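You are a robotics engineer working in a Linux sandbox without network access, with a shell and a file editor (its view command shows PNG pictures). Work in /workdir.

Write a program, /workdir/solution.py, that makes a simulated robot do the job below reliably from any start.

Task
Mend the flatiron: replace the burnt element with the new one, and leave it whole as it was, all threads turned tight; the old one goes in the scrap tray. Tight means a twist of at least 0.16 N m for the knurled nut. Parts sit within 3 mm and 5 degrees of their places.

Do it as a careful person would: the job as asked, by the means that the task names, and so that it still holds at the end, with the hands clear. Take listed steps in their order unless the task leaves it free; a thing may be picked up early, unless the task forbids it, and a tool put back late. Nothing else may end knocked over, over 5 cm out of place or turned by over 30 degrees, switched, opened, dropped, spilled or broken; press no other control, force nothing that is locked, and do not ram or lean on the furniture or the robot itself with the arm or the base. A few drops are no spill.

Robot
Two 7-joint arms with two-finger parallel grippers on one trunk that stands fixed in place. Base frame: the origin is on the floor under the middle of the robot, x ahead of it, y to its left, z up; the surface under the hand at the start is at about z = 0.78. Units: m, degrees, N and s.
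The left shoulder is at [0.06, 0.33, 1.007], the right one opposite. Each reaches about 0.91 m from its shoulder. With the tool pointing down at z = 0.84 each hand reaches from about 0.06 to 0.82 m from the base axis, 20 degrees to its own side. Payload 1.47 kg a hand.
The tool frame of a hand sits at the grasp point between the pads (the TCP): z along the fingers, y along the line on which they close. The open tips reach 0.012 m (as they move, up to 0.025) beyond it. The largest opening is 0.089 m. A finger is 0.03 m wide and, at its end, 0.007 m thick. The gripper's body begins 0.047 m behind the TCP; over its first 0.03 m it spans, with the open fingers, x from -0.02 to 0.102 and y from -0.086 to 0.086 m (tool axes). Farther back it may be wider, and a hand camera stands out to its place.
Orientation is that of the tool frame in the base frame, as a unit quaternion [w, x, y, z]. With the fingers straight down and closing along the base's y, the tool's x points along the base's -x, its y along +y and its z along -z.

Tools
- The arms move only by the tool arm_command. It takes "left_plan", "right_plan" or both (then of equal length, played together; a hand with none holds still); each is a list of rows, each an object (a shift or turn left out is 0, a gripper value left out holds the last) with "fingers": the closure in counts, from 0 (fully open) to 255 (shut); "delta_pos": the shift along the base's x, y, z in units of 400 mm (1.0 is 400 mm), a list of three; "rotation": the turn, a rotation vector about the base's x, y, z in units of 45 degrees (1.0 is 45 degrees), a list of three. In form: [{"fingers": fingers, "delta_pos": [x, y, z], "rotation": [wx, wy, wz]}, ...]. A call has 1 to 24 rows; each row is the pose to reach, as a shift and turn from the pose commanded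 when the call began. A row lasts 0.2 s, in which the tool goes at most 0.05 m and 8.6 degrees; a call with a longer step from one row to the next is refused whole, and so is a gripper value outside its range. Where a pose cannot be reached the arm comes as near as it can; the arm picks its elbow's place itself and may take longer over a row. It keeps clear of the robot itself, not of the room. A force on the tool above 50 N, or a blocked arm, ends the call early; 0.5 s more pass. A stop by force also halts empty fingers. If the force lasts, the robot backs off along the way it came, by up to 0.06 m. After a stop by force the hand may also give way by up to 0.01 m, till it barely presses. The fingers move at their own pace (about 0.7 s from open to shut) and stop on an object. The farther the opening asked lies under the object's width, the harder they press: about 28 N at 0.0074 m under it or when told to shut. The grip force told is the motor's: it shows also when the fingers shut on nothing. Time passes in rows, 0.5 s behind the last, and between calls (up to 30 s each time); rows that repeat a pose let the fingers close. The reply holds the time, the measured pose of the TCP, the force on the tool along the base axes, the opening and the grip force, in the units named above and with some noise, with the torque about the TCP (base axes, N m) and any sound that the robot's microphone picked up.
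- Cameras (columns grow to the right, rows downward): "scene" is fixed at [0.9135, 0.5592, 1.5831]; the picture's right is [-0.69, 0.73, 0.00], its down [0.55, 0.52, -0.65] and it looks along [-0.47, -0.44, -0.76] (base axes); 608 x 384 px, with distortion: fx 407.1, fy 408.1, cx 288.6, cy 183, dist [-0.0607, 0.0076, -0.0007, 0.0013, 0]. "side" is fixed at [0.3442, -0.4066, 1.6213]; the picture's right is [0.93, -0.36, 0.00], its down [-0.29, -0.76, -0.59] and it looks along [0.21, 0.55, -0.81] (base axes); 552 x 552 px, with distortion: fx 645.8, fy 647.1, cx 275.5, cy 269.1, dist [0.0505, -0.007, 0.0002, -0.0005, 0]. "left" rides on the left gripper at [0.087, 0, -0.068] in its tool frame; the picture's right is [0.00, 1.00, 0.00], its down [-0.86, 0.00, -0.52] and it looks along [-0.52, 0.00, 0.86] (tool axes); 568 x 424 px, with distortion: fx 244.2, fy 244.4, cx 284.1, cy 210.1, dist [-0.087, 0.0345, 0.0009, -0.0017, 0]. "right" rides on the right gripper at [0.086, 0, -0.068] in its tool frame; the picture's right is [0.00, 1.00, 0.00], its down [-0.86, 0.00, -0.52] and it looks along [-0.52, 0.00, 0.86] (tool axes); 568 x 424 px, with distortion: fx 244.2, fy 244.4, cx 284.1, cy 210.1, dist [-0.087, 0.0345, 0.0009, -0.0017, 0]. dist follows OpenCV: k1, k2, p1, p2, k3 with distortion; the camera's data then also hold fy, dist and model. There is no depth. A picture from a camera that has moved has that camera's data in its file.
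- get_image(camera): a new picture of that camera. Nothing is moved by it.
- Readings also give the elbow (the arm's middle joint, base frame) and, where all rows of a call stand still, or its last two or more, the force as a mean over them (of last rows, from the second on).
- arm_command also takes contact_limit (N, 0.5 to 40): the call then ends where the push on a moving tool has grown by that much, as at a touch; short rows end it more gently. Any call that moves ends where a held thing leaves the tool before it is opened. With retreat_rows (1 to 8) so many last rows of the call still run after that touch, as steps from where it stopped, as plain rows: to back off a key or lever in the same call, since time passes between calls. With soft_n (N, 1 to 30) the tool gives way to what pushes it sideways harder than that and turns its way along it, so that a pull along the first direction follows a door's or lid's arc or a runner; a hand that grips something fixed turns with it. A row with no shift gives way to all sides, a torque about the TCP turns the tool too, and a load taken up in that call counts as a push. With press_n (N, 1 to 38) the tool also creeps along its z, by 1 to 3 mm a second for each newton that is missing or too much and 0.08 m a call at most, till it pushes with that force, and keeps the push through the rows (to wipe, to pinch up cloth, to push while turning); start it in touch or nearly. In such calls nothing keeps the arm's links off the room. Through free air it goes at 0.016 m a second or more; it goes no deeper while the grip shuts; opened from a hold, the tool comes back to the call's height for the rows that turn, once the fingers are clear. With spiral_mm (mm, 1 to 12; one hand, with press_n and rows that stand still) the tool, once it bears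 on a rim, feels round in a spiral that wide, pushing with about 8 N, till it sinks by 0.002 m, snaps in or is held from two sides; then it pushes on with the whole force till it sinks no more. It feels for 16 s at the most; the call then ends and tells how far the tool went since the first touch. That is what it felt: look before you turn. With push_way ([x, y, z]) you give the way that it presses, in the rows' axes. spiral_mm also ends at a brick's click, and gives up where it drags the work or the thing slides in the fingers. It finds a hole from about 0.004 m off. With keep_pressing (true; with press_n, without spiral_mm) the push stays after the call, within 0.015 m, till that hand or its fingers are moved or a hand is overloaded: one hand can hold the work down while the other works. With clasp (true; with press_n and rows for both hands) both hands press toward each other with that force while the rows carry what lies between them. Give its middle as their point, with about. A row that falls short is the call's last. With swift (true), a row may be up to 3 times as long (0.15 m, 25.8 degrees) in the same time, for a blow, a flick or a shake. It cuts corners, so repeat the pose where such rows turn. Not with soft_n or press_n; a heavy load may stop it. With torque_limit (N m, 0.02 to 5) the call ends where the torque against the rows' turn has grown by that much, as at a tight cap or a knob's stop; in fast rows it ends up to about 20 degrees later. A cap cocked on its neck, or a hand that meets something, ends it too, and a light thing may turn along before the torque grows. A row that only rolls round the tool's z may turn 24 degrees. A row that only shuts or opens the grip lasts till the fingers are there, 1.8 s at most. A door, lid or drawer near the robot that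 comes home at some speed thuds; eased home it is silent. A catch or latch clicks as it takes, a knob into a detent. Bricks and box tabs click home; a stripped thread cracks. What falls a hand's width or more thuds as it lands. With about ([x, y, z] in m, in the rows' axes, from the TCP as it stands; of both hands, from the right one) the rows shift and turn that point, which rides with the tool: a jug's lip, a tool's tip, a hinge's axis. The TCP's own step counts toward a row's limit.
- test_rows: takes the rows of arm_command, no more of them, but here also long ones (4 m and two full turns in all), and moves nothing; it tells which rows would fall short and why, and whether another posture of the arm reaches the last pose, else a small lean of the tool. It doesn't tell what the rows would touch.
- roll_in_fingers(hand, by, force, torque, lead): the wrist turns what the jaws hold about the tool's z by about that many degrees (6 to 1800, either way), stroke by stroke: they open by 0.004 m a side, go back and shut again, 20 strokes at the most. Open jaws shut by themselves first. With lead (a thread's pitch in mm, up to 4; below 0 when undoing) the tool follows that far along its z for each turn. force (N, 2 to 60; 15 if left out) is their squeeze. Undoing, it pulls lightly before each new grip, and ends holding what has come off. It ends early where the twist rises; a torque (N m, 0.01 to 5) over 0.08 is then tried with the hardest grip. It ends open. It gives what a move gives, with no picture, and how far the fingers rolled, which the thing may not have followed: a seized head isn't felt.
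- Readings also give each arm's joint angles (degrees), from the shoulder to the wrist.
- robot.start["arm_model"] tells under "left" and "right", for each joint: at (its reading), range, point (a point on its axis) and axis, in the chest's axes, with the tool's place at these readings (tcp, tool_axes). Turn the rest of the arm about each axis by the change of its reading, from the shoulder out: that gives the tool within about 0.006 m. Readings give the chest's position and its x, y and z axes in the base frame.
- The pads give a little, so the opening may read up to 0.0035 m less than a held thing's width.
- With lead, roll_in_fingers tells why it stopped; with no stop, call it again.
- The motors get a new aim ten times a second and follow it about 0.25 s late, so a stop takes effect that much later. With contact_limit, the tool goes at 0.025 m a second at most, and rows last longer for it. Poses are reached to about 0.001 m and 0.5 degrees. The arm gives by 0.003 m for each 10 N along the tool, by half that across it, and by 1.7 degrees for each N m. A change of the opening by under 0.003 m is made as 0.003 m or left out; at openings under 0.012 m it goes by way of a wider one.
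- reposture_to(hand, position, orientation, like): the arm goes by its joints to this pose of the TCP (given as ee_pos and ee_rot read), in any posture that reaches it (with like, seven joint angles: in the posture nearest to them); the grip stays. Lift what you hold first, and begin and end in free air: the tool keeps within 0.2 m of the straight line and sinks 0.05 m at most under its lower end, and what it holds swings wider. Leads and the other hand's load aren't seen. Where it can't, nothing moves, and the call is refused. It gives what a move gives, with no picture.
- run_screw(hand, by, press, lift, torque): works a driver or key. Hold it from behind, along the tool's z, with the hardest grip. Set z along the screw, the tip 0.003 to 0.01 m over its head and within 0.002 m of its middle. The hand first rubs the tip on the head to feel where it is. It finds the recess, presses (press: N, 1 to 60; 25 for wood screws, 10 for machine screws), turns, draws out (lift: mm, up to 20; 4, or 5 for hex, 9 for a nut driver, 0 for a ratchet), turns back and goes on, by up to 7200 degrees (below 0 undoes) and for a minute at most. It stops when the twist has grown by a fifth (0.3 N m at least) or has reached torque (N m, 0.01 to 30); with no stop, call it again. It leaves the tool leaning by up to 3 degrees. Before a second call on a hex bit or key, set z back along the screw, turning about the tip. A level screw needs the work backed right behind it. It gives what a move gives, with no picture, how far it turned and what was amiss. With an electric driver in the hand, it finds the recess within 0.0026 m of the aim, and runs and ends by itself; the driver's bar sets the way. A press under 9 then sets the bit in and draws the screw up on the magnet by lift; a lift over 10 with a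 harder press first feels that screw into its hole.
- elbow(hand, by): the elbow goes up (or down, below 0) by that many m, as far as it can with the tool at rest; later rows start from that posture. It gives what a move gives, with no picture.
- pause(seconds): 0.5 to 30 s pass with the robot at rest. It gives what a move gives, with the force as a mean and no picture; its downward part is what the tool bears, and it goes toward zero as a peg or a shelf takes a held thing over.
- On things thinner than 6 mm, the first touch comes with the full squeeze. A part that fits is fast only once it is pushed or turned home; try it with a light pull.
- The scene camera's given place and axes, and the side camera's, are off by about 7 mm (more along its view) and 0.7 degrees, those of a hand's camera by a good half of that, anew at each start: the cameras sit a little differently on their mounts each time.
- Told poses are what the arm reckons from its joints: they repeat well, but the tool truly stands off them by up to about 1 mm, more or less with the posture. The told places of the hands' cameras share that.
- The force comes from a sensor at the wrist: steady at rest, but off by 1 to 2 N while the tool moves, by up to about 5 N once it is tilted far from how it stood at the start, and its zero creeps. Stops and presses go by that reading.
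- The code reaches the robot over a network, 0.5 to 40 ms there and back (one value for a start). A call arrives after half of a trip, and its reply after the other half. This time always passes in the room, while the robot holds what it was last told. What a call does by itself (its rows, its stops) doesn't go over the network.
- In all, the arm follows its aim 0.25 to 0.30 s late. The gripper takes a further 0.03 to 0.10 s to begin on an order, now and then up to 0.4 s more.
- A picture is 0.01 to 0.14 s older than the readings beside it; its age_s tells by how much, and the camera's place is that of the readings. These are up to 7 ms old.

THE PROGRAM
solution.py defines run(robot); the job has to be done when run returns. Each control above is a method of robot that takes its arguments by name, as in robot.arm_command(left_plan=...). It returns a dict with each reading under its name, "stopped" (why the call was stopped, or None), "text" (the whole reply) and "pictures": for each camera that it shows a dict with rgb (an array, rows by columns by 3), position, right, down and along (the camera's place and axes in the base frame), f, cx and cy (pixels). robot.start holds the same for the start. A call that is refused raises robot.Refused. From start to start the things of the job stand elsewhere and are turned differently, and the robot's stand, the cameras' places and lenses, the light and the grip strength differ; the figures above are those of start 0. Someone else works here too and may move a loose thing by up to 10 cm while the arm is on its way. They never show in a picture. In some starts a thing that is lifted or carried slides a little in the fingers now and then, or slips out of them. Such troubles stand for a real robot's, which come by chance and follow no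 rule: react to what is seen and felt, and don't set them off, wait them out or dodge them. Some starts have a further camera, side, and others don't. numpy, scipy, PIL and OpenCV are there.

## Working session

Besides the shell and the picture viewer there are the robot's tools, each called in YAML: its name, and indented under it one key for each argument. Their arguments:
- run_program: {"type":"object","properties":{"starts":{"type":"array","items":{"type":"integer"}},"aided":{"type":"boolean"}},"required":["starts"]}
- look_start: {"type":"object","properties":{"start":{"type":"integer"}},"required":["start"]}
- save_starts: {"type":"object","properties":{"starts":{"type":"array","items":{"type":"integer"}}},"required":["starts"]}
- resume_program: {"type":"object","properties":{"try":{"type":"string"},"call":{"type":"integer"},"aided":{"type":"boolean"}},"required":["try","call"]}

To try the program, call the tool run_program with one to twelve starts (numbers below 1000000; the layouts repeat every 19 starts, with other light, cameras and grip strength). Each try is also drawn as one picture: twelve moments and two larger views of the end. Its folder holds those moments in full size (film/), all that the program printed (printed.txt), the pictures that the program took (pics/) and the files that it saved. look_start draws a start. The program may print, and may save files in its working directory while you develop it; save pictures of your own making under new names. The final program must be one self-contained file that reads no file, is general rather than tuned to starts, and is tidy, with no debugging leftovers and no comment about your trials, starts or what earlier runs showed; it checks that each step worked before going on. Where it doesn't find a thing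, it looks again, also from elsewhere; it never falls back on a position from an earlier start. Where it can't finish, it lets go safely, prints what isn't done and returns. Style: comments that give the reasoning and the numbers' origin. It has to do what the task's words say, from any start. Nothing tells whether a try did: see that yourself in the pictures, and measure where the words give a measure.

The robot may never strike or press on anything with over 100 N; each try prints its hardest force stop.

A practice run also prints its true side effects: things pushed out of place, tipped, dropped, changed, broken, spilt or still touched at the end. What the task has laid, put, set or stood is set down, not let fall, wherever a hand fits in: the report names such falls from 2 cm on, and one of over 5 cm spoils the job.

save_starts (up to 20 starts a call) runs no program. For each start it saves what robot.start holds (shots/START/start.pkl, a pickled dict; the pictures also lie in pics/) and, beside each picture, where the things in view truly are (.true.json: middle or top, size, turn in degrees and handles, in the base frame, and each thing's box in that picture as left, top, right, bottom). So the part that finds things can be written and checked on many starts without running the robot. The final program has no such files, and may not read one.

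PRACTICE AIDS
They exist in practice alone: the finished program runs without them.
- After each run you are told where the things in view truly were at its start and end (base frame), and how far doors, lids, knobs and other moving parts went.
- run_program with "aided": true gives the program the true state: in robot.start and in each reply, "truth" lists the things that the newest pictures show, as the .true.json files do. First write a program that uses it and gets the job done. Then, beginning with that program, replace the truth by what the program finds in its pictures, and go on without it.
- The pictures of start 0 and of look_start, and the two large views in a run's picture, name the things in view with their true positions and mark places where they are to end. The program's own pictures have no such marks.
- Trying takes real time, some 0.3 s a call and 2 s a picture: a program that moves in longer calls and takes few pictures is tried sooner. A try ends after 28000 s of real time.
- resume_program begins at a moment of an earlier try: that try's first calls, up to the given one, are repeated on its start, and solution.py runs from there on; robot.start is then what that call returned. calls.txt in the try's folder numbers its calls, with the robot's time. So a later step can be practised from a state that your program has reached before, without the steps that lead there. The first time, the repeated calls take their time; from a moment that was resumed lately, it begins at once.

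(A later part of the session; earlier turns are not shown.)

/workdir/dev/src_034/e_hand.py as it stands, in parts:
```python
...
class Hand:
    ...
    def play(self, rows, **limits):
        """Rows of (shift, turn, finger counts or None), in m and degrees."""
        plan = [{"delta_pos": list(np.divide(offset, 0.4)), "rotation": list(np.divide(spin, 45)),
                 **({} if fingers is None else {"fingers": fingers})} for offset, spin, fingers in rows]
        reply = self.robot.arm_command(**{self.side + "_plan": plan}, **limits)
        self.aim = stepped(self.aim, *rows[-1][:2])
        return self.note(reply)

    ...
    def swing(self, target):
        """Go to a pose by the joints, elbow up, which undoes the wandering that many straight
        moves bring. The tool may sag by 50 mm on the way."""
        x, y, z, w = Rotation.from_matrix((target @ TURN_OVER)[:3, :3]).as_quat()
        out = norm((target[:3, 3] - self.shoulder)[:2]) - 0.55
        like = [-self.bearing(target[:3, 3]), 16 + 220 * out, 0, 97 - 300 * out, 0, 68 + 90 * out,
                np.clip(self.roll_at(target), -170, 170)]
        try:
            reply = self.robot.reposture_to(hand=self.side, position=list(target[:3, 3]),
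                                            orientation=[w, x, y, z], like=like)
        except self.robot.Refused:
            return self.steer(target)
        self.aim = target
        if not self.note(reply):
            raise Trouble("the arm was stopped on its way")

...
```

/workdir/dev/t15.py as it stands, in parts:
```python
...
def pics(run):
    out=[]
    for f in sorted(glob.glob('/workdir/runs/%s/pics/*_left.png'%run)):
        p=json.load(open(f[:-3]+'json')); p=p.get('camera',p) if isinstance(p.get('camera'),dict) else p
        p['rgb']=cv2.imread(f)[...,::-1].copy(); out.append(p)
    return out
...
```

run_program:
  starts: [2024,2025,2026,2027,2028,2029,2030,2031,2032,2035,2036,2038]

```text
start 2024: the program ran to its end; ended at 1004 s after 497 calls; force stops 0; side effects: none; picture: runs/034_start2024/film.png
truly, at the start (base frame, m): flatiron base middle [0.707, 0.108, 0.843], turned -78.0 degrees; new element middle [0.697, 0.428, 0.804], turned 152.0 degrees; chrome hood middle [0.707, 0.108, 0.812], turned -78.0 degrees; red flatiron handle middle [0.703, 0.127, 0.853], turned -78.0 degrees; knurled nut middle [0.694, 0.167, 0.894], turned -78.0 degrees; knurled nut middle [0.715, 0.069, 0.894], turned -78.0 degrees; scrap top [0.746, -0.197, 0.784], turned -85.0 degrees
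truly, at the end (base frame, m): flatiron base middle [0.684, 0.119, 0.843], turned -79.0 degrees; new element middle [0.684, 0.12, 0.8], turned -79.0 degrees; chrome hood middle [0.684, 0.119, 0.812], turned -79.0 degrees; red flatiron handle middle [0.68, 0.138, 0.853], turned -79.0 degrees; knurled nut middle [0.673, 0.177, 0.894], turned 112.0 degrees; knurled nut middle [0.692, 0.079, 0.894], turned 121.0 degrees; burnt element middle [0.75, -0.214, 0.792], turned -85.0 degrees; scrap top [0.746, -0.197, 0.784], turned -85.0 degrees
The flatiron is mended, and the burnt element is in the scrap tray.

start 2025: the program ran to its end; ended at 907 s after 441 calls; force stops 0; side effects: none; picture: runs/034_start2025/film.png
truly, at the start (base frame, m): flatiron base middle [0.523, 0.102, 0.843], turned -93.0 degrees; new element middle [0.619, 0.405, 0.802], turned -171.0 degrees; chrome hood middle [0.523, 0.102, 0.812], turned -93.0 degrees; red flatiron handle middle [0.525, 0.121, 0.853], turned -93.0 degrees; knurled nut middle [0.527, 0.161, 0.894], turned -93.0 degrees; knurled nut middle [0.521, 0.062, 0.894], turned -93.0 degrees; scrap top [0.59, -0.216, 0.784], turned -80.0 degrees; grey silicone mat middle [0.523, 0.102, 0.782], turned -93.0 degrees; scrap tray middle [0.59, -0.216, 0.791], turned -80.0 degrees; element rest middle [0.628, 0.362, 0.788], turned -80.0 degrees
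truly, at the end (base frame, m): flatiron base middle [0.522, 0.104, 0.843], turned -94.0 degrees; new element middle [0.522, 0.106, 0.8], turned -93.0 degrees; chrome hood middle [0.522, 0.104, 0.812], turned -94.0 degrees; red flatiron handle middle [0.524, 0.123, 0.853], turned -94.0 degrees; knurled nut middle [0.526, 0.163, 0.894], turned 90.0 degrees; knurled nut middle [0.52, 0.063, 0.894], turned 94.0 degrees; burnt element middle [0.592, -0.23, 0.792], turned -80.0 degrees; scrap top [0.59, -0.216, 0.784], turned -80.0 degrees; element rest middle [0.628, 0.362, 0.788], turned -80.0 degrees; grey silicone mat middle [0.524, 0.102, 0.782], turned -93.0 degrees
truly, parts that move: large fibre router front antenna turns from 4 (shut) to 95 (open) degrees: 4.4 at the start, 4.4 to 4.4 on the way, 4.4 at the end
The flatiron is mended, and the burnt element is in the scrap tray.

start 2026: the program ran to its end; ended at 954 s after 468 calls; force stops 0; side effects: none; picture: runs/034_start2026/film.png
truly, at the start (base frame, m): flatiron base middle [0.584, 0.15, 0.843], turned -97.0 degrees; new element middle [0.602, 0.522, 0.804], turned 59.0 degrees; chrome hood middle [0.584, 0.15, 0.812], turned -97.0 degrees; red flatiron handle middle [0.587, 0.169, 0.853], turned -97.0 degrees; knurled nut middle [0.592, 0.209, 0.894], turned -97.0 degrees; knurled nut middle [0.579, 0.11, 0.894], turned -97.0 degrees; scrap top [0.578, -0.128, 0.784], turned -90.0 degrees; scrap tray middle [0.578, -0.128, 0.791], turned -90.0 degrees; grey silicone mat middle [0.584, 0.15, 0.782], turned -97.0 degrees
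truly, at the end (base frame, m): flatiron base middle [0.585, 0.15, 0.843], turned -97.0 degrees; new element middle [0.586, 0.151, 0.8], turned -97.0 degrees; chrome hood middle [0.585, 0.15, 0.812], turned -97.0 degrees; red flatiron handle middle [0.588, 0.17, 0.853], turned -97.0 degrees; knurled nut middle [0.592, 0.209, 0.894], turned 72.0 degrees; knurled nut middle [0.58, 0.11, 0.894], turned 83.0 degrees; burnt element middle [0.578, -0.136, 0.792], turned -90.0 degrees; scrap top [0.578, -0.128, 0.784], turned -90.0 degrees; element rest middle [0.619, 0.449, 0.788], turned -98.0 degrees; grey silicone mat middle [0.585, 0.15, 0.782], turned -97.0 degrees
truly, parts that move: bit case lid turns from 0 (shut) to 165 (open) degrees: -0 at the start, -0 to -0 on the way, -0 at the end
pressure plate: it slipped out of the fingers
The flatiron is mended, and the burnt element is in the scrap tray.

start 2027: the program ran to its end; ended at 936 s after 467 calls; force stops 0; side effects: none; picture: runs/034_start2027/film.png
truly, at the start (base frame, m): flatiron base middle [0.59, 0.087, 0.843], turned -96.0 degrees; new element middle [0.565, 0.359, 0.802], turned 103.0 degrees; chrome hood middle [0.59, 0.087, 0.812], turned -96.0 degrees; red flatiron handle middle [0.592, 0.106, 0.853], turned -96.0 degrees; knurled nut middle [0.596, 0.146, 0.894], turned -96.0 degrees; knurled nut middle [0.586, 0.047, 0.894], turned -96.0 degrees; scrap top [0.572, -0.211, 0.784], turned -76.0 degrees; element rest middle [0.619, 0.357, 0.788], turned -80.0 degrees; grey silicone mat middle [0.59, 0.087, 0.782], turned -96.0 degrees; scrap tray middle [0.572, -0.211, 0.791], turned -76.0 degrees
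truly, at the end (base frame, m): flatiron base middle [0.589, 0.087, 0.843], turned -96.0 degrees; new element middle [0.59, 0.088, 0.8], turned -96.0 degrees; chrome hood middle [0.59, 0.087, 0.812], turned -96.0 degrees; red flatiron handle middle [0.592, 0.106, 0.853], turned -96.0 degrees; knurled nut middle [0.596, 0.146, 0.894], turned 83.0 degrees; knurled nut middle [0.585, 0.047, 0.894], turned 90.0 degrees; burnt element middle [0.576, -0.223, 0.792], turned -76.0 degrees; scrap top [0.572, -0.211, 0.784], turned -76.0 degrees; element rest middle [0.619, 0.357, 0.788], turned -80.0 degrees
The flatiron is mended, and the burnt element is in the scrap tray.

start 2028: the program ran to its end; ended at 969 s after 470 calls; force stops 0; side effects: none; picture: runs/034_start2028/film.png
truly, at the start (base frame, m): flatiron base middle [0.572, 0.194, 0.843], turned -93.0 degrees; new element middle [0.567, 0.517, 0.798], turned -154.0 degrees; chrome hood middle [0.572, 0.194, 0.812], turned -93.0 degrees; red flatiron handle middle [0.573, 0.213, 0.853], turned -93.0 degrees; knurled nut middle [0.575, 0.253, 0.894], turned -93.0 degrees; knurled nut middle [0.57, 0.153, 0.894], turned -93.0 degrees; scrap top [0.579, -0.135, 0.784], turned -92.0 degrees; scrap tray middle [0.579, -0.135, 0.791], turned -92.0 degrees; grey silicone mat middle [0.572, 0.194, 0.782], turned -93.0 degrees
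truly, at the end (base frame, m): flatiron base middle [0.572, 0.194, 0.843], turned -94.0 degrees; new element middle [0.572, 0.195, 0.8], turned -94.0 degrees; chrome hood middle [0.573, 0.194, 0.812], turned -94.0 degrees; red flatiron handle middle [0.574, 0.214, 0.853], turned -94.0 degrees; knurled nut middle [0.576, 0.254, 0.894], turned 68.0 degrees; knurled nut middle [0.569, 0.154, 0.894], turned 84.0 degrees; burnt element middle [0.58, -0.145, 0.792], turned -92.0 degrees; scrap top [0.579, -0.135, 0.784], turned -92.0 degrees; grey silicone mat middle [0.572, 0.194, 0.782], turned -93.0 degrees; element rest middle [0.66, 0.452, 0.788], turned -89.0 degrees
truly, parts that move: large fibre router front antenna turns from 4 (shut) to 95 (open) degrees: 4.4 at the start, 4.4 to 4.4 on the way, 4.4 at the end
nut: the fingers did not get round it
The flatiron is mended, and the burnt element is in the scrap tray.

start 2029: the program ran to its end; ended at 948 s after 458 calls; force stops 0; side effects: none; picture: runs/034_start2029/film.png
truly, at the start (base frame, m): flatiron base middle [0.663, 0.079, 0.843], turned -80.0 degrees; new element middle [0.663, 0.438, 0.804], turned 98.0 degrees; chrome hood middle [0.663, 0.079, 0.812], turned -80.0 degrees; red flatiron handle middle [0.66, 0.097, 0.853], turned -80.0 degrees; knurled nut middle [0.654, 0.137, 0.894], turned -80.0 degrees; knurled nut middle [0.67, 0.039, 0.894], turned -80.0 degrees; scrap top [0.652, -0.202, 0.784], turned -87.0 degrees; scrap tray middle [0.652, -0.202, 0.791], turned -87.0 degrees
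truly, at the end (base frame, m): flatiron base middle [0.664, 0.079, 0.843], turned -80.0 degrees; new element middle [0.664, 0.079, 0.8], turned -80.0 degrees; chrome hood middle [0.665, 0.078, 0.812], turned -80.0 degrees; red flatiron handle middle [0.661, 0.097, 0.853], turned -81.0 degrees; knurled nut middle [0.654, 0.137, 0.894], turned 109.0 degrees; knurled nut middle [0.671, 0.039, 0.894], turned 118.0 degrees; burnt element middle [0.653, -0.207, 0.792], turned -87.0 degrees; scrap top [0.652, -0.203, 0.784], turned -87.0 degrees; element rest middle [0.715, 0.388, 0.788], turned -58.0 degrees
The flatiron is mended, and the burnt element is in the scrap tray.

start 2030: the program ran to its end; ended at 1070 s after 508 calls; force stops 0; side effects: none; picture: runs/034_start2030/film.png
truly, at the start (base frame, m): flatiron base middle [0.503, 0.144, 0.843], turned -97.0 degrees; new element middle [0.556, 0.356, 0.802], turned -27.0 degrees; chrome hood middle [0.503, 0.144, 0.812], turned -97.0 degrees; red flatiron handle middle [0.505, 0.163, 0.853], turned -97.0 degrees; knurled nut middle [0.51, 0.203, 0.894], turned -97.0 degrees; knurled nut middle [0.498, 0.103, 0.894], turned -97.0 degrees; scrap top [0.517, -0.143, 0.784], turned -98.0 degrees; grey silicone mat middle [0.503, 0.144, 0.782], turned -97.0 degrees; scrap tray middle [0.517, -0.143, 0.791], turned -98.0 degrees; element rest middle [0.581, 0.42, 0.788], turned -94.0 degrees
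truly, at the end (base frame, m): flatiron base middle [0.504, 0.144, 0.843], turned -97.0 degrees; new element middle [0.505, 0.145, 0.8], turned -97.0 degrees; chrome hood middle [0.505, 0.143, 0.812], turned -97.0 degrees; red flatiron handle middle [0.507, 0.163, 0.853], turned -97.0 degrees; knurled nut middle [0.511, 0.203, 0.894], turned 66.0 degrees; knurled nut middle [0.5, 0.104, 0.894], turned 95.0 degrees; burnt element middle [0.515, -0.153, 0.792], turned -98.0 degrees; scrap top [0.517, -0.143, 0.784], turned -98.0 degrees; element rest middle [0.581, 0.42, 0.788], turned -94.0 degrees; grey silicone mat middle [0.503, 0.144, 0.782], turned -97.0 degrees
truly, parts that move: large fibre router front antenna turns from 4 (shut) to 95 (open) degrees: 4.4 at the start, 4.4 to 4.4 on the way, 4.4 at the end; bit case lid turns from 0 (shut) to 165 (open) degrees: -0 at the start, -0 to -0 on the way, -0 at the end
new element: it slipped out of the fingers
pressure plate: it slipped out of the fingers
The flatiron is mended, and the burnt element is in the scrap tray.

start 2031: the program ran to its end; ended at 887 s after 438 calls; force stops 0; side effects: none; picture: runs/034_start2031/film.png
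truly, at the start (base frame, m): flatiron base middle [0.683, 0.251, 0.843], turned -79.0 degrees; new element middle [0.683, 0.526, 0.803], turned 55.0 degrees; chrome hood middle [0.683, 0.251, 0.812], turned -79.0 degrees; red flatiron handle middle [0.679, 0.269, 0.853], turned -79.0 degrees; knurled nut middle [0.671, 0.309, 0.894], turned -79.0 degrees; knurled nut middle [0.691, 0.211, 0.894], turned -79.0 degrees; scrap top [0.631, -0.085, 0.784], turned -95.0 degrees
truly, at the end (base frame, m): flatiron base middle [0.682, 0.252, 0.843], turned -79.0 degrees; new element middle [0.681, 0.253, 0.8], turned -79.0 degrees; chrome hood middle [0.682, 0.252, 0.812], turned -79.0 degrees; red flatiron handle middle [0.678, 0.271, 0.853], turned -79.0 degrees; knurled nut middle [0.67, 0.31, 0.894], turned 99.0 degrees; knurled nut middle [0.69, 0.212, 0.894], turned 104.0 degrees; burnt element middle [0.629, -0.093, 0.792], turned -95.0 degrees; scrap top [0.631, -0.085, 0.784], turned -95.0 degrees; grey silicone mat middle [0.683, 0.251, 0.782], turned -79.0 degrees
The flatiron is mended, and the burnt element is in the scrap tray.

start 2032: the program ran to its end; ended at 983 s after 489 calls; force stops 0; side effects: none; picture: runs/034_start2032/film.png
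truly, at the start (base frame, m): flatiron base middle [0.602, 0.23, 0.843], turned -103.0 degrees; new element middle [0.63, 0.565, 0.804], turned 112.0 degrees; chrome hood middle [0.602, 0.23, 0.812], turned -103.0 degrees; red flatiron handle middle [0.607, 0.248, 0.853], turned -103.0 degrees; knurled nut middle [0.616, 0.288, 0.894], turned -103.0 degrees; knurled nut middle [0.593, 0.19, 0.894], turned -103.0 degrees; scrap top [0.63, -0.077, 0.784], turned -92.0 degrees; grey silicone mat middle [0.603, 0.23, 0.782], turned -103.0 degrees
truly, at the end (base frame, m): flatiron base middle [0.603, 0.23, 0.843], turned -103.0 degrees; new element middle [0.603, 0.23, 0.8], turned -103.0 degrees; chrome hood middle [0.603, 0.229, 0.812], turned -103.0 degrees; red flatiron handle middle [0.607, 0.248, 0.853], turned -103.0 degrees; knurled nut middle [0.616, 0.288, 0.894], turned 53.0 degrees; knurled nut middle [0.594, 0.19, 0.894], turned 64.0 degrees; burnt element middle [0.63, -0.087, 0.792], turned -92.0 degrees; scrap top [0.63, -0.077, 0.784], turned -92.0 degrees; grey silicone mat middle [0.603, 0.23, 0.782], turned -103.0 degrees; element rest middle [0.66, 0.515, 0.788], turned -71.0 degrees
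truly, parts that move: large fibre router front antenna turns from 4 (shut) to 95 (open) degrees: 4.4 at the start, 4.4 to 4.4 on the way, 4.4 at the end
The flatiron is mended, and the burnt element is in the scrap tray.

start 2035: the program ran to its end; ended at 937 s after 467 calls; force stops 0; side effects: none; picture: runs/034_start2035/film.png
truly, at the start (base frame, m): flatiron base middle [0.731, 0.202, 0.843], turned -93.0 degrees; new element middle [0.702, 0.558, 0.804], turned 164.0 degrees; chrome hood middle [0.731, 0.202, 0.812], turned -93.0 degrees; red flatiron handle middle [0.732, 0.221, 0.853], turned -93.0 degrees; knurled nut middle [0.734, 0.261, 0.894], turned -93.0 degrees; knurled nut middle [0.729, 0.161, 0.894], turned -93.0 degrees; scrap top [0.692, -0.136, 0.784], turned -76.0 degrees; scrap tray middle [0.692, -0.136, 0.791], turned -76.0 degrees
truly, at the end (base frame, m): flatiron base middle [0.714, 0.205, 0.843], turned -93.0 degrees; new element middle [0.714, 0.205, 0.8], turned -93.0 degrees; chrome hood middle [0.715, 0.204, 0.812], turned -93.0 degrees; red flatiron handle middle [0.716, 0.224, 0.853], turned -93.0 degrees; knurled nut middle [0.717, 0.264, 0.894], turned 77.0 degrees; knurled nut middle [0.712, 0.164, 0.894], turned 85.0 degrees; burnt element middle [0.695, -0.147, 0.792], turned -76.0 degrees; scrap top [0.692, -0.136, 0.784], turned -76.0 degrees
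truly, parts that move: large fibre router front antenna turns from 4 (shut) to 95 (open) degrees: 4.4 at the start, 4.4 to 4.4 on the way, 4.4 at the end
The flatiron is mended, and the burnt element is in the scrap tray.

start 2036: the program ran to its end; ended at 915 s after 442 calls; force stops 0; side effects: none; picture: runs/034_start2036/film.png
truly, at the start (base frame, m): flatiron base middle [0.607, 0.152, 0.843], turned -104.0 degrees; new element middle [0.553, 0.41, 0.798], turned 114.0 degrees; chrome hood middle [0.607, 0.152, 0.812], turned -104.0 degrees; red flatiron handle middle [0.612, 0.171, 0.853], turned -104.0 degrees; knurled nut middle [0.621, 0.21, 0.894], turned -104.0 degrees; knurled nut middle [0.598, 0.113, 0.894], turned -104.0 degrees; scrap top [0.538, -0.157, 0.784], turned -98.0 degrees; scrap tray middle [0.538, -0.157, 0.791], turned -98.0 degrees
truly, at the end (base frame, m): flatiron base middle [0.611, 0.153, 0.843], turned -102.0 degrees; new element middle [0.611, 0.153, 0.8], turned -102.0 degrees; chrome hood middle [0.611, 0.152, 0.812], turned -102.0 degrees; red flatiron handle middle [0.615, 0.172, 0.853], turned -102.0 degrees; knurled nut middle [0.623, 0.211, 0.894], turned 67.0 degrees; knurled nut middle [0.602, 0.113, 0.894], turned 69.0 degrees; burnt element middle [0.538, -0.167, 0.792], turned -98.0 degrees; scrap top [0.538, -0.157, 0.784], turned -98.0 degrees; element rest middle [0.621, 0.443, 0.788], turned -73.0 degrees; grey silicone mat middle [0.611, 0.153, 0.782], turned -101.0 degrees
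The flatiron is mended, and the burnt element is in the scrap tray.

start 2038: the program ran to its end; ended at 930 s after 463 calls; force stops 0; side effects: none; picture: runs/034_start2038/film.png
truly, at the start (base frame, m): flatiron base middle [0.641, 0.145, 0.843], turned -61.0 degrees; new element middle [0.641, 0.389, 0.805], turned -32.0 degrees; chrome hood middle [0.641, 0.145, 0.812], turned -61.0 degrees; red flatiron handle middle [0.632, 0.161, 0.853], turned -61.0 degrees; knurled nut middle [0.613, 0.197, 0.894], turned -61.0 degrees; knurled nut middle [0.661, 0.109, 0.894], turned -61.0 degrees; scrap top [0.655, -0.186, 0.784], turned -82.0 degrees; grey silicone mat middle [0.641, 0.145, 0.782], turned -61.0 degrees; element rest middle [0.646, 0.423, 0.788], turned -79.0 degrees; scrap tray middle [0.655, -0.186, 0.791], turned -82.0 degrees
truly, at the end (base frame, m): flatiron base middle [0.641, 0.146, 0.843], turned -62.0 degrees; new element middle [0.64, 0.147, 0.8], turned -62.0 degrees; chrome hood middle [0.64, 0.146, 0.812], turned -62.0 degrees; red flatiron handle middle [0.632, 0.163, 0.853], turned -62.0 degrees; knurled nut middle [0.613, 0.198, 0.894], turned 142.0 degrees; knurled nut middle [0.66, 0.11, 0.894], turned 148.0 degrees; burnt element middle [0.655, -0.191, 0.792], turned -82.0 degrees; scrap top [0.655, -0.186, 0.784], turned -82.0 degrees; element rest middle [0.646, 0.423, 0.788], turned -79.0 degrees
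truly, parts that move: large fibre router front antenna turns from 4 (shut) to 95 (open) degrees: 4.4 at the start, 4.4 to 4.4 on the way, 4.4 at the end; bit case lid turns from 0 (shut) to 165 (open) degrees: -0 at the start, -0 to -0 on the way, -0 at the end
The flatiron is mended, and the burnt element is in the scrap tray.
```

```bash
cd /workdir && for s in 2028 2032 2031 2036; do echo "== $s"; ls runs/034_start$s/pics/*_left.png | xargs -n1 basename | sed 's/_left.png//' | tr '\n' ' '; echo; done; cat > dev/sheet.py <<'E'
import cv2,numpy as np,glob,sys
run,a,b=sys.argv[1],int(sys.argv[2]),int(sys.argv[3]); cols=int(sys.argv[4]) if len(sys.argv)>4 else 6; sc=3/cols
F=[f for f in sorted(glob.glob('/workdir/runs/%s/pics/*_left.png'%run)) if a<=int(f.split('/')[-1][:3])<=b]
ims=[]
for f in F:
    im=cv2.resize(cv2.imread(f),None,fx=sc,fy=sc,interpolation=cv2.INTER_AREA); cv2.putText(im,f.split('/')[-1][:3],(3,16),0,.55,(0,0,255),2); ims.append(im)
while len(ims)%cols: ims.append(ims[0]*0)
cv2.imwrite('/workdir/v/s.png',np.vstack([np.hstack(ims[i:i+cols]) for i in range(0,len(ims),cols)]))
E
```

```text
== 2028
000 006 010 014 018 021 025 029 033 039 043 076 087 093 122 133 138 146 157 162 170 181 186 196 207 211 215 228 240 244 250 255 265 269 279 282 288 296 301 310 313 318 328 332 340 343 348 356 360 368 370 375 384 390 397 403 434 439 451 454 457 461 473 478 484 
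== 2032
000 006 010 014 018 021 025 029 033 039 043 074 085 091 119 130 135 143 153 158 167 178 183 193 204 208 213 226 237 242 247 252 263 267 278 281 286 296 300 308 310 315 324 328 336 339 345 352 357 365 369 374 382 388 396 403 409 413 419 454 459 468 474 480 487 494 498 504 
== 2031
000 006 010 014 017 021 025 029 033 039 043 075 086 092 121 132 137 144 155 160 169 180 186 195 206 210 215 228 239 244 249 254 265 269 280 283 288 297 301 309 312 317 327 332 341 344 349 356 360 369 372 377 385 390 396 430 435 443 448 454 
== 2036
000 006 010 014 018 021 025 029 033 039 043 073 085 090 120 131 136 144 155 160 169 180 185 195 206 210 215 228 240 244 249 254 265 269 280 283 288 297 302 310 312 318 326 330 339 342 347 354 360 367 370 375 386 391 397 429 434 443 447 453 
```

```bash
cd /workdir && python3 dev/sheet.py 034_start2028 434 461 6 && cp v/s.png v/s1.png && python3 dev/sheet.py 034_start2032 374 419 9 && cp v/s.png v/s2.png && python3 dev/sheet.py 034_start2032 454 504 9 && cp v/s.png v/s3.png && python3 -c "
import cv2,numpy as np
a=[cv2.imread('v/s%d.png'%k) for k in (1,2,3)]; w=max(x.shape[1] for x in a)
cv2.imwrite('v/s.png',np.vstack([np.pad(x,((0,0),(0,w-x.shape[1]),(0,0))) for x in a]))"
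```

```text
(no output)
```

View /workdir/v/s.png

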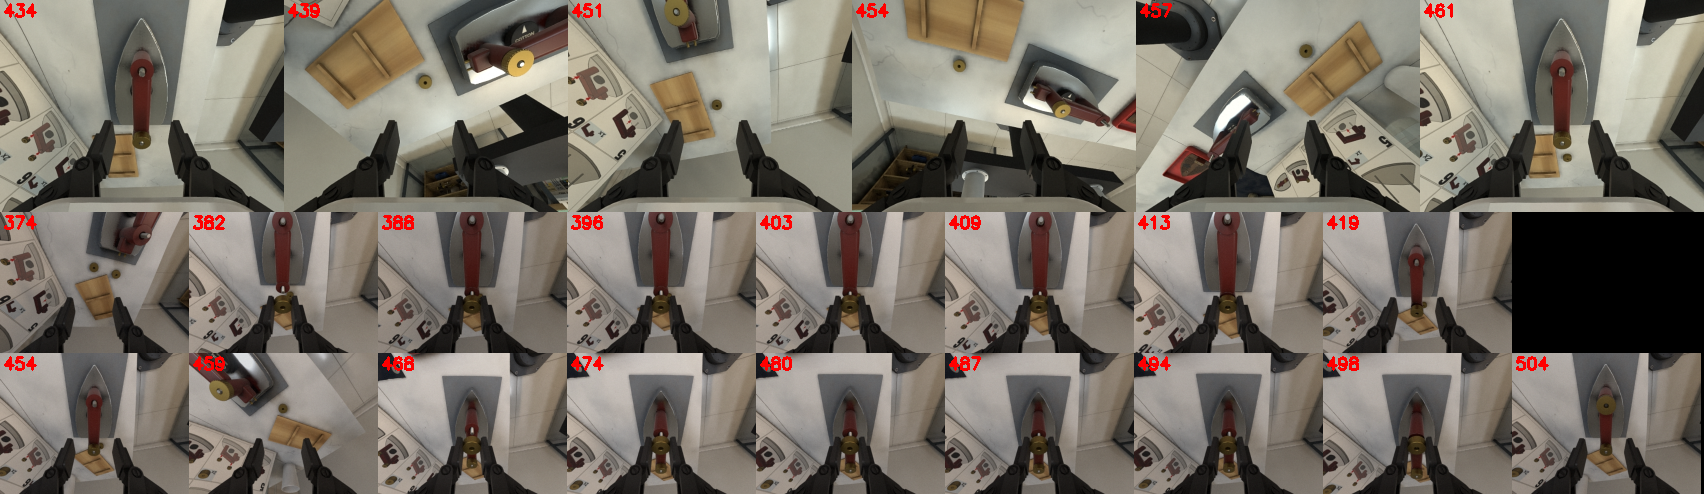

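run_program:
  starts: [2033,2034,2037,2039,2040,2041,2042,2043,2045,2054,2055,2057]

```text
start 2033: the program ran to its end; ended at 907 s after 440 calls; force stops 0; side effects: none; picture: runs/035_start2033/film.png
truly, at the start (base frame, m): flatiron base middle [0.539, 0.17, 0.843], turned -91.0 degrees; new element middle [0.489, 0.404, 0.8], turned 176.0 degrees; chrome hood middle [0.539, 0.17, 0.812], turned -91.0 degrees; red flatiron handle middle [0.54, 0.189, 0.853], turned -91.0 degrees; knurled nut middle [0.54, 0.23, 0.894], turned -91.0 degrees; knurled nut middle [0.538, 0.13, 0.894], turned -91.0 degrees; scrap top [0.537, -0.113, 0.784], turned -91.0 degrees; grey silicone mat middle [0.539, 0.17, 0.782], turned -91.0 degrees; element rest middle [0.553, 0.438, 0.788], turned -65.0 degrees; scrap tray middle [0.537, -0.113, 0.791], turned -91.0 degrees
truly, at the end (base frame, m): flatiron base middle [0.538, 0.171, 0.843], turned -92.0 degrees; new element middle [0.538, 0.171, 0.8], turned -92.0 degrees; chrome hood middle [0.538, 0.17, 0.812], turned -92.0 degrees; red flatiron handle middle [0.539, 0.191, 0.853], turned -92.0 degrees; knurled nut middle [0.54, 0.231, 0.894], turned 68.0 degrees; knurled nut middle [0.537, 0.131, 0.894], turned 93.0 degrees; burnt element middle [0.538, -0.123, 0.792], turned -91.0 degrees; scrap top [0.537, -0.113, 0.784], turned -91.0 degrees; element rest middle [0.553, 0.438, 0.788], turned -65.0 degrees; grey silicone mat middle [0.539, 0.17, 0.782], turned -91.0 degrees
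truly, parts that move: large fibre router front antenna turns from 4 (shut) to 95 (open) degrees: 4.4 at the start, 4.4 to 4.4 on the way, 4.4 at the end
The flatiron is mended, and the burnt element is in the scrap tray.

start 2034: the program ran to its end; ended at 933 s after 458 calls; force stops 0; side effects: none; picture: runs/035_start2034/film.png
truly, at the start (base frame, m): flatiron base middle [0.667, 0.179, 0.843], turned -81.0 degrees; new element middle [0.609, 0.426, 0.801], turned 139.0 degrees; chrome hood middle [0.667, 0.179, 0.812], turned -81.0 degrees; red flatiron handle middle [0.664, 0.198, 0.853], turned -81.0 degrees; knurled nut middle [0.657, 0.238, 0.894], turned -81.0 degrees; knurled nut middle [0.674, 0.139, 0.894], turned -81.0 degrees; scrap top [0.628, -0.1, 0.784], turned -80.0 degrees; scrap tray middle [0.628, -0.1, 0.791], turned -80.0 degrees; grey silicone mat middle [0.667, 0.179, 0.782], turned -81.0 degrees
truly, at the end (base frame, m): flatiron base middle [0.665, 0.179, 0.843], turned -81.0 degrees; new element middle [0.665, 0.18, 0.8], turned -81.0 degrees; chrome hood middle [0.665, 0.179, 0.812], turned -81.0 degrees; red flatiron handle middle [0.662, 0.199, 0.853], turned -81.0 degrees; knurled nut middle [0.656, 0.238, 0.894], turned 105.0 degrees; knurled nut middle [0.671, 0.139, 0.894], turned 109.0 degrees; burnt element middle [0.63, -0.109, 0.792], turned -80.0 degrees; scrap top [0.628, -0.1, 0.784], turned -80.0 degrees; element rest middle [0.666, 0.492, 0.788], turned -87.0 degrees
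truly, parts that move: large fibre router front antenna turns from 4 (shut) to 95 (open) degrees: 4.4 at the start, 4.4 to 4.4 on the way, 4.4 at the end
hood: it slipped out of the fingers
burnt element: it slipped out of the fingers
The flatiron is mended, and the burnt element is in the scrap tray.

start 2037: the program ran to its end; ended at 899 s after 444 calls; force stops 0; side effects: none; picture: runs/035_start2037/film.png
truly, at the start (base frame, m): flatiron base middle [0.624, 0.218, 0.843], turned -89.0 degrees; new element middle [0.585, 0.477, 0.802], turned 145.0 degrees; chrome hood middle [0.624, 0.218, 0.812], turned -89.0 degrees; red flatiron handle middle [0.624, 0.237, 0.853], turned -89.0 degrees; knurled nut middle [0.623, 0.277, 0.894], turned -89.0 degrees; knurled nut middle [0.624, 0.178, 0.894], turned -89.0 degrees; scrap top [0.636, -0.054, 0.784], turned -98.0 degrees; element rest middle [0.619, 0.487, 0.788], turned -75.0 degrees; scrap tray middle [0.636, -0.054, 0.791], turned -98.0 degrees; grey silicone mat middle [0.624, 0.218, 0.782], turned -89.0 degrees
truly, at the end (base frame, m): flatiron base middle [0.623, 0.219, 0.843], turned -90.0 degrees; new element middle [0.623, 0.22, 0.8], turned -90.0 degrees; chrome hood middle [0.624, 0.219, 0.812], turned -90.0 degrees; red flatiron handle middle [0.624, 0.239, 0.853], turned -90.0 degrees; knurled nut middle [0.623, 0.279, 0.894], turned 81.0 degrees; knurled nut middle [0.623, 0.179, 0.894], turned 91.0 degrees; burnt element middle [0.636, -0.06, 0.792], turned -98.0 degrees; scrap top [0.636, -0.054, 0.784], turned -98.0 degrees; element rest middle [0.619, 0.487, 0.788], turned -75.0 degrees; grey silicone mat middle [0.624, 0.219, 0.782], turned -89.0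 degrees
truly, parts that move: large fibre router front antenna turns from 4 (shut) to 95 (open) degrees: 4.4 at the start, 4.4 to 4.4 on the way, 4.4 at the end
The flatiron is mended, and the burnt element is in the scrap tray.

start 2039: the program ran to its end; ended at 1053 s after 516 calls; force stops 0; side effects: none; picture: runs/035_start2039/film.png
truly, at the start (base frame, m): flatiron base middle [0.712, 0.124, 0.843], turned -100.0 degrees; new element middle [0.737, 0.375, 0.804], turned -126.0 degrees; chrome hood middle [0.712, 0.124, 0.812], turned -100.0 degrees; red flatiron handle middle [0.715, 0.143, 0.853], turned -100.0 degrees; knurled nut middle [0.722, 0.183, 0.894], turned -100.0 degrees; knurled nut middle [0.705, 0.084, 0.894], turned -100.0 degrees; scrap top [0.741, -0.152, 0.784], turned -90.0 degrees
truly, at the end (base frame, m): flatiron base middle [0.693, 0.13, 0.843], turned -100.0 degrees; new element middle [0.693, 0.131, 0.8], turned -100.0 degrees; chrome hood middle [0.694, 0.13, 0.812], turned -100.0 degrees; red flatiron handle middle [0.697, 0.149, 0.853], turned -100.0 degrees; knurled nut middle [0.704, 0.189, 0.894], turned 73.0 degrees; knurled nut middle [0.686, 0.09, 0.894], turned 76.0 degrees; burnt element middle [0.753, -0.166, 0.792], turned -89.0 degrees; scrap top [0.746, -0.153, 0.784], turned -92.0 degrees
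nut: the fingers did not get round it
The flatiron is mended, and the burnt element is in the scrap tray.

start 2040: the program ran to its end; ended at 919 s after 444 calls; force stops 0; side effects: none; picture: runs/035_start2040/film.png
truly, at the start (base frame, m): flatiron base middle [0.611, 0.102, 0.843], turned -74.0 degrees; new element middle [0.651, 0.438, 0.8], turned 149.0 degrees; chrome hood middle [0.611, 0.102, 0.812], turned -74.0 degrees; red flatiron handle middle [0.606, 0.12, 0.853], turned -74.0 degrees; knurled nut middle [0.595, 0.159, 0.894], turned -74.0 degrees; knurled nut middle [0.623, 0.063, 0.894], turned -74.0 degrees; scrap top [0.641, -0.238, 0.784], turned -85.0 degrees; scrap tray middle [0.641, -0.238, 0.791], turned -85.0 degrees; grey silicone mat middle [0.611, 0.102, 0.782], turned -74.0 degrees
truly, at the end (base frame, m): flatiron base middle [0.611, 0.103, 0.843], turned -74.0 degrees; new element middle [0.61, 0.104, 0.8], turned -74.0 degrees; chrome hood middle [0.611, 0.103, 0.812], turned -74.0 degrees; red flatiron handle middle [0.606, 0.121, 0.853], turned -74.0 degrees; knurled nut middle [0.595, 0.16, 0.894], turned 115.0 degrees; knurled nut middle [0.622, 0.064, 0.894], turned 137.0 degrees; burnt element middle [0.642, -0.245, 0.792], turned -84.0 degrees; scrap top [0.641, -0.238, 0.784], turned -85.0 degrees; element rest middle [0.7, 0.416, 0.788], turned -90.0 degrees
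truly, parts that move: large fibre router front antenna turns from 4 (shut) to 95 (open) degrees: 4.4 at the start, 4.4 to 4.4 on the way, 4.4 at the end
The flatiron is mended, and the burnt element is in the scrap tray.

start 2041: the program ran to its end; ended at 892 s after 443 calls; force stops 0; side effects: none; picture: runs/035_start2041/film.png
truly, at the start (base frame, m): flatiron base middle [0.641, 0.2, 0.843], turned -99.0 degrees; new element middle [0.615, 0.516, 0.804], turned 161.0 degrees; chrome hood middle [0.641, 0.2, 0.812], turned -99.0 degrees; red flatiron handle middle [0.644, 0.218, 0.853], turned -99.0 degrees; knurled nut middle [0.65, 0.259, 0.894], turned -99.0 degrees; knurled nut middle [0.635, 0.16, 0.894], turned -99.0 degrees; scrap top [0.603, -0.07, 0.784], turned -89.0 degrees; scrap tray middle [0.603, -0.07, 0.791], turned -89.0 degrees; grey silicone mat middle [0.641, 0.2, 0.782], turned -99.0 degrees
truly, at the end (base frame, m): flatiron base middle [0.64, 0.2, 0.843], turned -99.0 degrees; new element middle [0.641, 0.201, 0.8], turned -99.0 degrees; chrome hood middle [0.64, 0.2, 0.812], turned -99.0 degrees; red flatiron handle middle [0.644, 0.22, 0.853], turned -99.0 degrees; knurled nut middle [0.65, 0.259, 0.894], turned 65.0 degrees; knurled nut middle [0.634, 0.16, 0.894], turned 77.0 degrees; burnt element middle [0.603, -0.08, 0.792], turned -89.0 degrees; scrap top [0.603, -0.07, 0.784], turned -89.0 degrees; grey silicone mat middle [0.641, 0.2, 0.782], turned -99.0 degrees; element rest middle [0.665, 0.488, 0.788], turned -73.0 degrees
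The flatiron is mended, and the burnt element is in the scrap tray.

start 2042: the program ran to its end; ended at 948 s after 479 calls; force stops 0; side effects: none; picture: runs/035_start2042/film.png
truly, at the start (base frame, m): flatiron base middle [0.586, 0.191, 0.843], turned -70.0 degrees; new element middle [0.592, 0.486, 0.805], turned -62.0 degrees; chrome hood middle [0.586, 0.191, 0.812], turned -70.0 degrees; red flatiron handle middle [0.58, 0.209, 0.853], turned -70.0 degrees; knurled nut middle [0.566, 0.247, 0.894], turned -70.0 degrees; knurled nut middle [0.6, 0.153, 0.894], turned -70.0 degrees; scrap top [0.547, -0.097, 0.784], turned -88.0 degrees; scrap tray middle [0.547, -0.097, 0.791], turned -88.0 degrees; grey silicone mat middle [0.586, 0.191, 0.782], turned -70.0 degrees; element rest middle [0.633, 0.482, 0.788], turned -95.0 degrees
truly, at the end (base frame, m): flatiron base middle [0.586, 0.194, 0.843], turned -71.0 degrees; new element middle [0.586, 0.195, 0.8], turned -71.0 degrees; chrome hood middle [0.586, 0.194, 0.812], turned -71.0 degrees; red flatiron handle middle [0.58, 0.212, 0.853], turned -71.0 degrees; knurled nut middle [0.566, 0.25, 0.894], turned 122.0 degrees; knurled nut middle [0.599, 0.155, 0.894], turned 133.0 degrees; burnt element middle [0.547, -0.107, 0.792], turned -88.0 degrees; scrap top [0.547, -0.097, 0.784], turned -88.0 degrees; grey silicone mat middle [0.586, 0.192, 0.782], turned -70.0 degrees; element rest middle [0.633, 0.482, 0.788], turned -95.0 degrees
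truly, parts that move: large fibre router front antenna turns from 4 (shut) to 95 (open) degrees: 4.4 at the start, 4.4 to 4.4 on the way, 4.4 at the end; bit case lid turns from 0 (shut) to 165 (open) degrees: -0 at the start, -0 to -0 on the way, -0 at the end
The flatiron is mended, and the burnt element is in the scrap tray.

start 2043: the program ran to its end; ended at 984 s after 489 calls; force stops 0; side effects: none; picture: runs/035_start2043/film.png
truly, at the start (base frame, m): flatiron base middle [0.707, 0.108, 0.843], turned -78.0 degrees; new element middle [0.697, 0.428, 0.804], turned 152.0 degrees; chrome hood middle [0.707, 0.108, 0.812], turned -78.0 degrees; red flatiron handle middle [0.703, 0.127, 0.853], turned -78.0 degrees; knurled nut middle [0.694, 0.167, 0.894], turned -78.0 degrees; knurled nut middle [0.715, 0.069, 0.894], turned -78.0 degrees; scrap top [0.746, -0.197, 0.784], turned -85.0 degrees
truly, at the end (base frame, m): flatiron base middle [0.685, 0.117, 0.843], turned -78.0 degrees; new element middle [0.685, 0.118, 0.8], turned -78.0 degrees; chrome hood middle [0.685, 0.117, 0.812], turned -77.0 degrees; red flatiron handle middle [0.681, 0.135, 0.853], turned -77.0 degrees; knurled nut middle [0.672, 0.176, 0.894], turned 112.0 degrees; knurled nut middle [0.693, 0.078, 0.894], turned 122.0 degrees; burnt element middle [0.75, -0.214, 0.792], turned -84.0 degrees; scrap top [0.746, -0.197, 0.784], turned -85.0 degrees
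The flatiron is mended, and the burnt element is in the scrap tray.

start 2045: the program ran to its end; ended at 1441 s after 609 calls; force stops 0; side effects: di handle on the floor; picture: runs/035_start2045/film.png
truly, at the start (base frame, m): flatiron base middle [0.584, 0.15, 0.843], turned -97.0 degrees; new element middle [0.602, 0.522, 0.804], turned 59.0 degrees; chrome hood middle [0.584, 0.15, 0.812], turned -97.0 degrees; red flatiron handle middle [0.587, 0.169, 0.853], turned -97.0 degrees; knurled nut middle [0.592, 0.209, 0.894], turned -97.0 degrees; knurled nut middle [0.579, 0.11, 0.894], turned -97.0 degrees; scrap top [0.578, -0.128, 0.784], turned -90.0 degrees; grey silicone mat middle [0.584, 0.15, 0.782], turned -97.0 degrees; scrap tray middle [0.578, -0.128, 0.791], turned -90.0 degrees
truly, at the end (base frame, m): flatiron base middle [0.584, 0.151, 0.843], turned -97.0 degrees; new element middle [0.584, 0.151, 0.8], turned -97.0 degrees; chrome hood middle [0.584, 0.151, 0.812], turned -97.0 degrees; red flatiron handle middle [0.492, -0.337, 0.013], turned -31.0 degrees; knurled nut middle [0.66, 0.3, 0.786], turned 90.0 degrees; knurled nut middle [0.675, 0.059, 0.786], turned 55.0 degrees; burnt element middle [0.582, -0.14, 0.792], turned -90.0 degrees; scrap top [0.578, -0.128, 0.784], turned -90.0 degrees; element rest middle [0.619, 0.449, 0.788], turned -98.0 degrees; grey silicone mat middle [0.584, 0.15, 0.782], turned -97.0 degrees
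truly, parts that move: large fibre router front antenna turns from 4 (shut) to 95 (open) degrees: 4.4 at the start, 4.4 to 4.4 on the way, 4.4 at the end; bit case lid turns from 0 (shut) to 165 (open) degrees: -0 at the start, -0 to -0 on the way, -0 at the end; large fibre router power button slides from 0 (shut) to 2 (open) mm: -0 at the start, -0 to -0 on the way, -0 at the end
pressure plate: it slipped out of the fingers
hood: it slipped out of the fingers
hood: it slipped out of the fingers
handle: it slipped out of the fingers
handle: the fingers did not get round it
handle: the fingers did not get round it
handle: the fingers did not get round it
handle: the fingers did not get round it
handle: the fingers did not get round it
handle: the fingers did not get round it
handle: the fingers did not get round it
handle: the fingers did not get round it
handle: the fingers did not get round it
Stopped: the handle could not be put in its place. Not done: fitting the handle, screwing a nut on, screwing a nut on.

start 2054: the program ran to its end; ended at 1013 s after 513 calls; force stops 0; side effects: none; picture: runs/035_start2054/film.png
truly, at the start (base frame, m): flatiron base middle [0.731, 0.202, 0.843], turned -93.0 degrees; new element middle [0.702, 0.558, 0.804], turned 164.0 degrees; chrome hood middle [0.731, 0.202, 0.812], turned -93.0 degrees; red flatiron handle middle [0.732, 0.221, 0.853], turned -93.0 degrees; knurled nut middle [0.734, 0.261, 0.894], turned -93.0 degrees; knurled nut middle [0.729, 0.161, 0.894], turned -93.0 degrees; scrap top [0.692, -0.136, 0.784], turned -76.0 degrees
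truly, at the end (base frame, m): flatiron base middle [0.715, 0.206, 0.843], turned -93.0 degrees; new element middle [0.715, 0.206, 0.8], turned -93.0 degrees; chrome hood middle [0.715, 0.205, 0.812], turned -93.0 degrees; red flatiron handle middle [0.716, 0.225, 0.853], turned -93.0 degrees; knurled nut middle [0.718, 0.265, 0.894], turned 70.0 degrees; knurled nut middle [0.713, 0.165, 0.894], turned 80.0 degrees; burnt element middle [0.695, -0.148, 0.792], turned -76.0 degrees; scrap top [0.692, -0.136, 0.784], turned -76.0 degrees
truly, parts that move: large fibre router front antenna turns from 4 (shut) to 95 (open) degrees: 4.4 at the start, 4.4 to 4.4 on the way, 4.4 at the end
hood: it slipped out of the fingers
The flatiron is mended, and the burnt element is in the scrap tray.

start 2055: the program ran to its end; ended at 887 s after 441 calls; force stops 0; side effects: none; picture: runs/035_start2055/film.png
truly, at the start (base frame, m): flatiron base middle [0.607, 0.152, 0.843], turned -104.0 degrees; new element middle [0.554, 0.41, 0.798], turned 114.0 degrees; chrome hood middle [0.607, 0.152, 0.812], turned -104.0 degrees; red flatiron handle middle [0.612, 0.171, 0.853], turned -104.0 degrees; knurled nut middle [0.621, 0.21, 0.894], turned -104.0 degrees; knurled nut middle [0.598, 0.113, 0.894], turned -104.0 degrees; scrap top [0.538, -0.157, 0.784], turned -98.0 degrees; grey silicone mat middle [0.607, 0.152, 0.782], turned -104.0 degrees; element rest middle [0.621, 0.443, 0.788], turned -73.0 degrees
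truly, at the end (base frame, m): flatiron base middle [0.607, 0.153, 0.843], turned -103.0 degrees; new element middle [0.606, 0.153, 0.8], turned -103.0 degrees; chrome hood middle [0.606, 0.152, 0.812], turned -103.0 degrees; red flatiron handle middle [0.612, 0.172, 0.853], turned -103.0 degrees; knurled nut middle [0.621, 0.211, 0.894], turned 63.0 degrees; knurled nut middle [0.598, 0.113, 0.894], turned 69.0 degrees; burnt element middle [0.537, -0.167, 0.792], turned -97.0 degrees; scrap top [0.538, -0.157, 0.784], turned -98.0 degrees; element rest middle [0.621, 0.443, 0.788], turned -73.0 degrees; grey silicone mat middle [0.608, 0.153, 0.782], turned -103.0 degrees
The flatiron is mended, and the burnt element is in the scrap tray.

start 2057: the program ran to its end; ended at 912 s after 441 calls; force stops 0; side effects: none; picture: runs/035_start2057/film.png
truly, at the start (base frame, m): flatiron base middle [0.641, 0.144, 0.843], turned -61.0 degrees; new element middle [0.641, 0.389, 0.805], turned -32.0 degrees; chrome hood middle [0.641, 0.144, 0.812], turned -61.0 degrees; red flatiron handle middle [0.632, 0.161, 0.853], turned -61.0 degrees; knurled nut middle [0.613, 0.197, 0.894], turned -61.0 degrees; knurled nut middle [0.661, 0.109, 0.894], turned -61.0 degrees; scrap top [0.655, -0.186, 0.784], turned -82.0 degrees; scrap tray middle [0.655, -0.186, 0.791], turned -82.0 degrees
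truly, at the end (base frame, m): flatiron base middle [0.64, 0.145, 0.843], turned -62.0 degrees; new element middle [0.64, 0.146, 0.8], turned -62.0 degrees; chrome hood middle [0.64, 0.145, 0.812], turned -62.0 degrees; red flatiron handle middle [0.631, 0.163, 0.853], turned -62.0 degrees; knurled nut middle [0.612, 0.198, 0.894], turned 141.0 degrees; knurled nut middle [0.66, 0.11, 0.894], turned 148.0 degrees; burnt element middle [0.656, -0.191, 0.792], turned -82.0 degrees; scrap top [0.655, -0.186, 0.784], turned -82.0 degrees; element rest middle [0.646, 0.422, 0.788], turned -79.0 degrees
truly, parts that move: large fibre router front antenna turns from 4 (shut) to 95 (open) degrees: 4.4 at the start, 4.4 to 4.4 on the way, 4.4 at the end; bit case lid turns from 0 (shut) to 165 (open) degrees: -0 at the start, -0 to -0 on the way, -0 at the end
The flatiron is mended, and the burnt element is in the scrap tray.
```

```bash
cd /workdir && ls runs/035_start2045/pics/*_left.png | xargs -n1 basename | sed 's/_left.png//' | tr '\n' ' '; echo; grep -n get_image runs/035_start2045/calls.txt | cut -d: -f1 | tr '\n' ' '
```

```text
000 006 010 014 018 021 025 029 033 039 043 074 085 091 119 130 136 143 154 159 168 179 184 201 211 216 220 232 244 248 254 259 270 274 284 287 293 301 305 314 317 322 331 335 338 342 355 358 361 366 377 381 390 393 398 407 410 413 417 420 425 436 439 442 446 449 453 465 468 471 474 477 482 494 497 500 503 506 511 522 525 528 531 534 539 550 553 556 559 562 567 578 581 584 587 590 595 606 609 612 615 618 623 634 637 640 643 646 651 
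5 8 11 14 17 20 23 26 31 34 58 68 73 97 107 112 119 129 134 142 152 157 172 182 186 190 201 212 216 221 226 236 240 250 253 258 266 270 278 281 286 295 298 301 305 317 320 323 327 338 342 350 353 358 367 370 373 376 379 383 394 397 400 403 406 410 421 424 427 430 433 437 449 452 455 458 461 465 476 479 482 485 488 492 503 506 509 512 515 519 530 533 536 539 542 546 557 560 563 566 569 573 584 587 590 593 596 600 
```

```bash
cd /workdir && python3 dev/sheet.py 035_start2045 390 436 5; awk '{print $1,$2,$4}' runs/035_start2045/calls.txt | sed 's/arm_command/A/;s/reposture_to/R/;s/get_image/I/;s/pause/p/' | sed -n 353,368p | tr '\n' ';'
```

```text
353 733.3 I;354 734.6 A;355 735.9 R;356 737.0 A;357 738.0 p;358 738.0 I;359 739.7 A;360 744.4 A;361 745.7 A;362 747.9 A;363 748.9 A;364 750.2 A;365 752.2 R;366 753.2 p;367 753.2 I;368 756.3 R;
```

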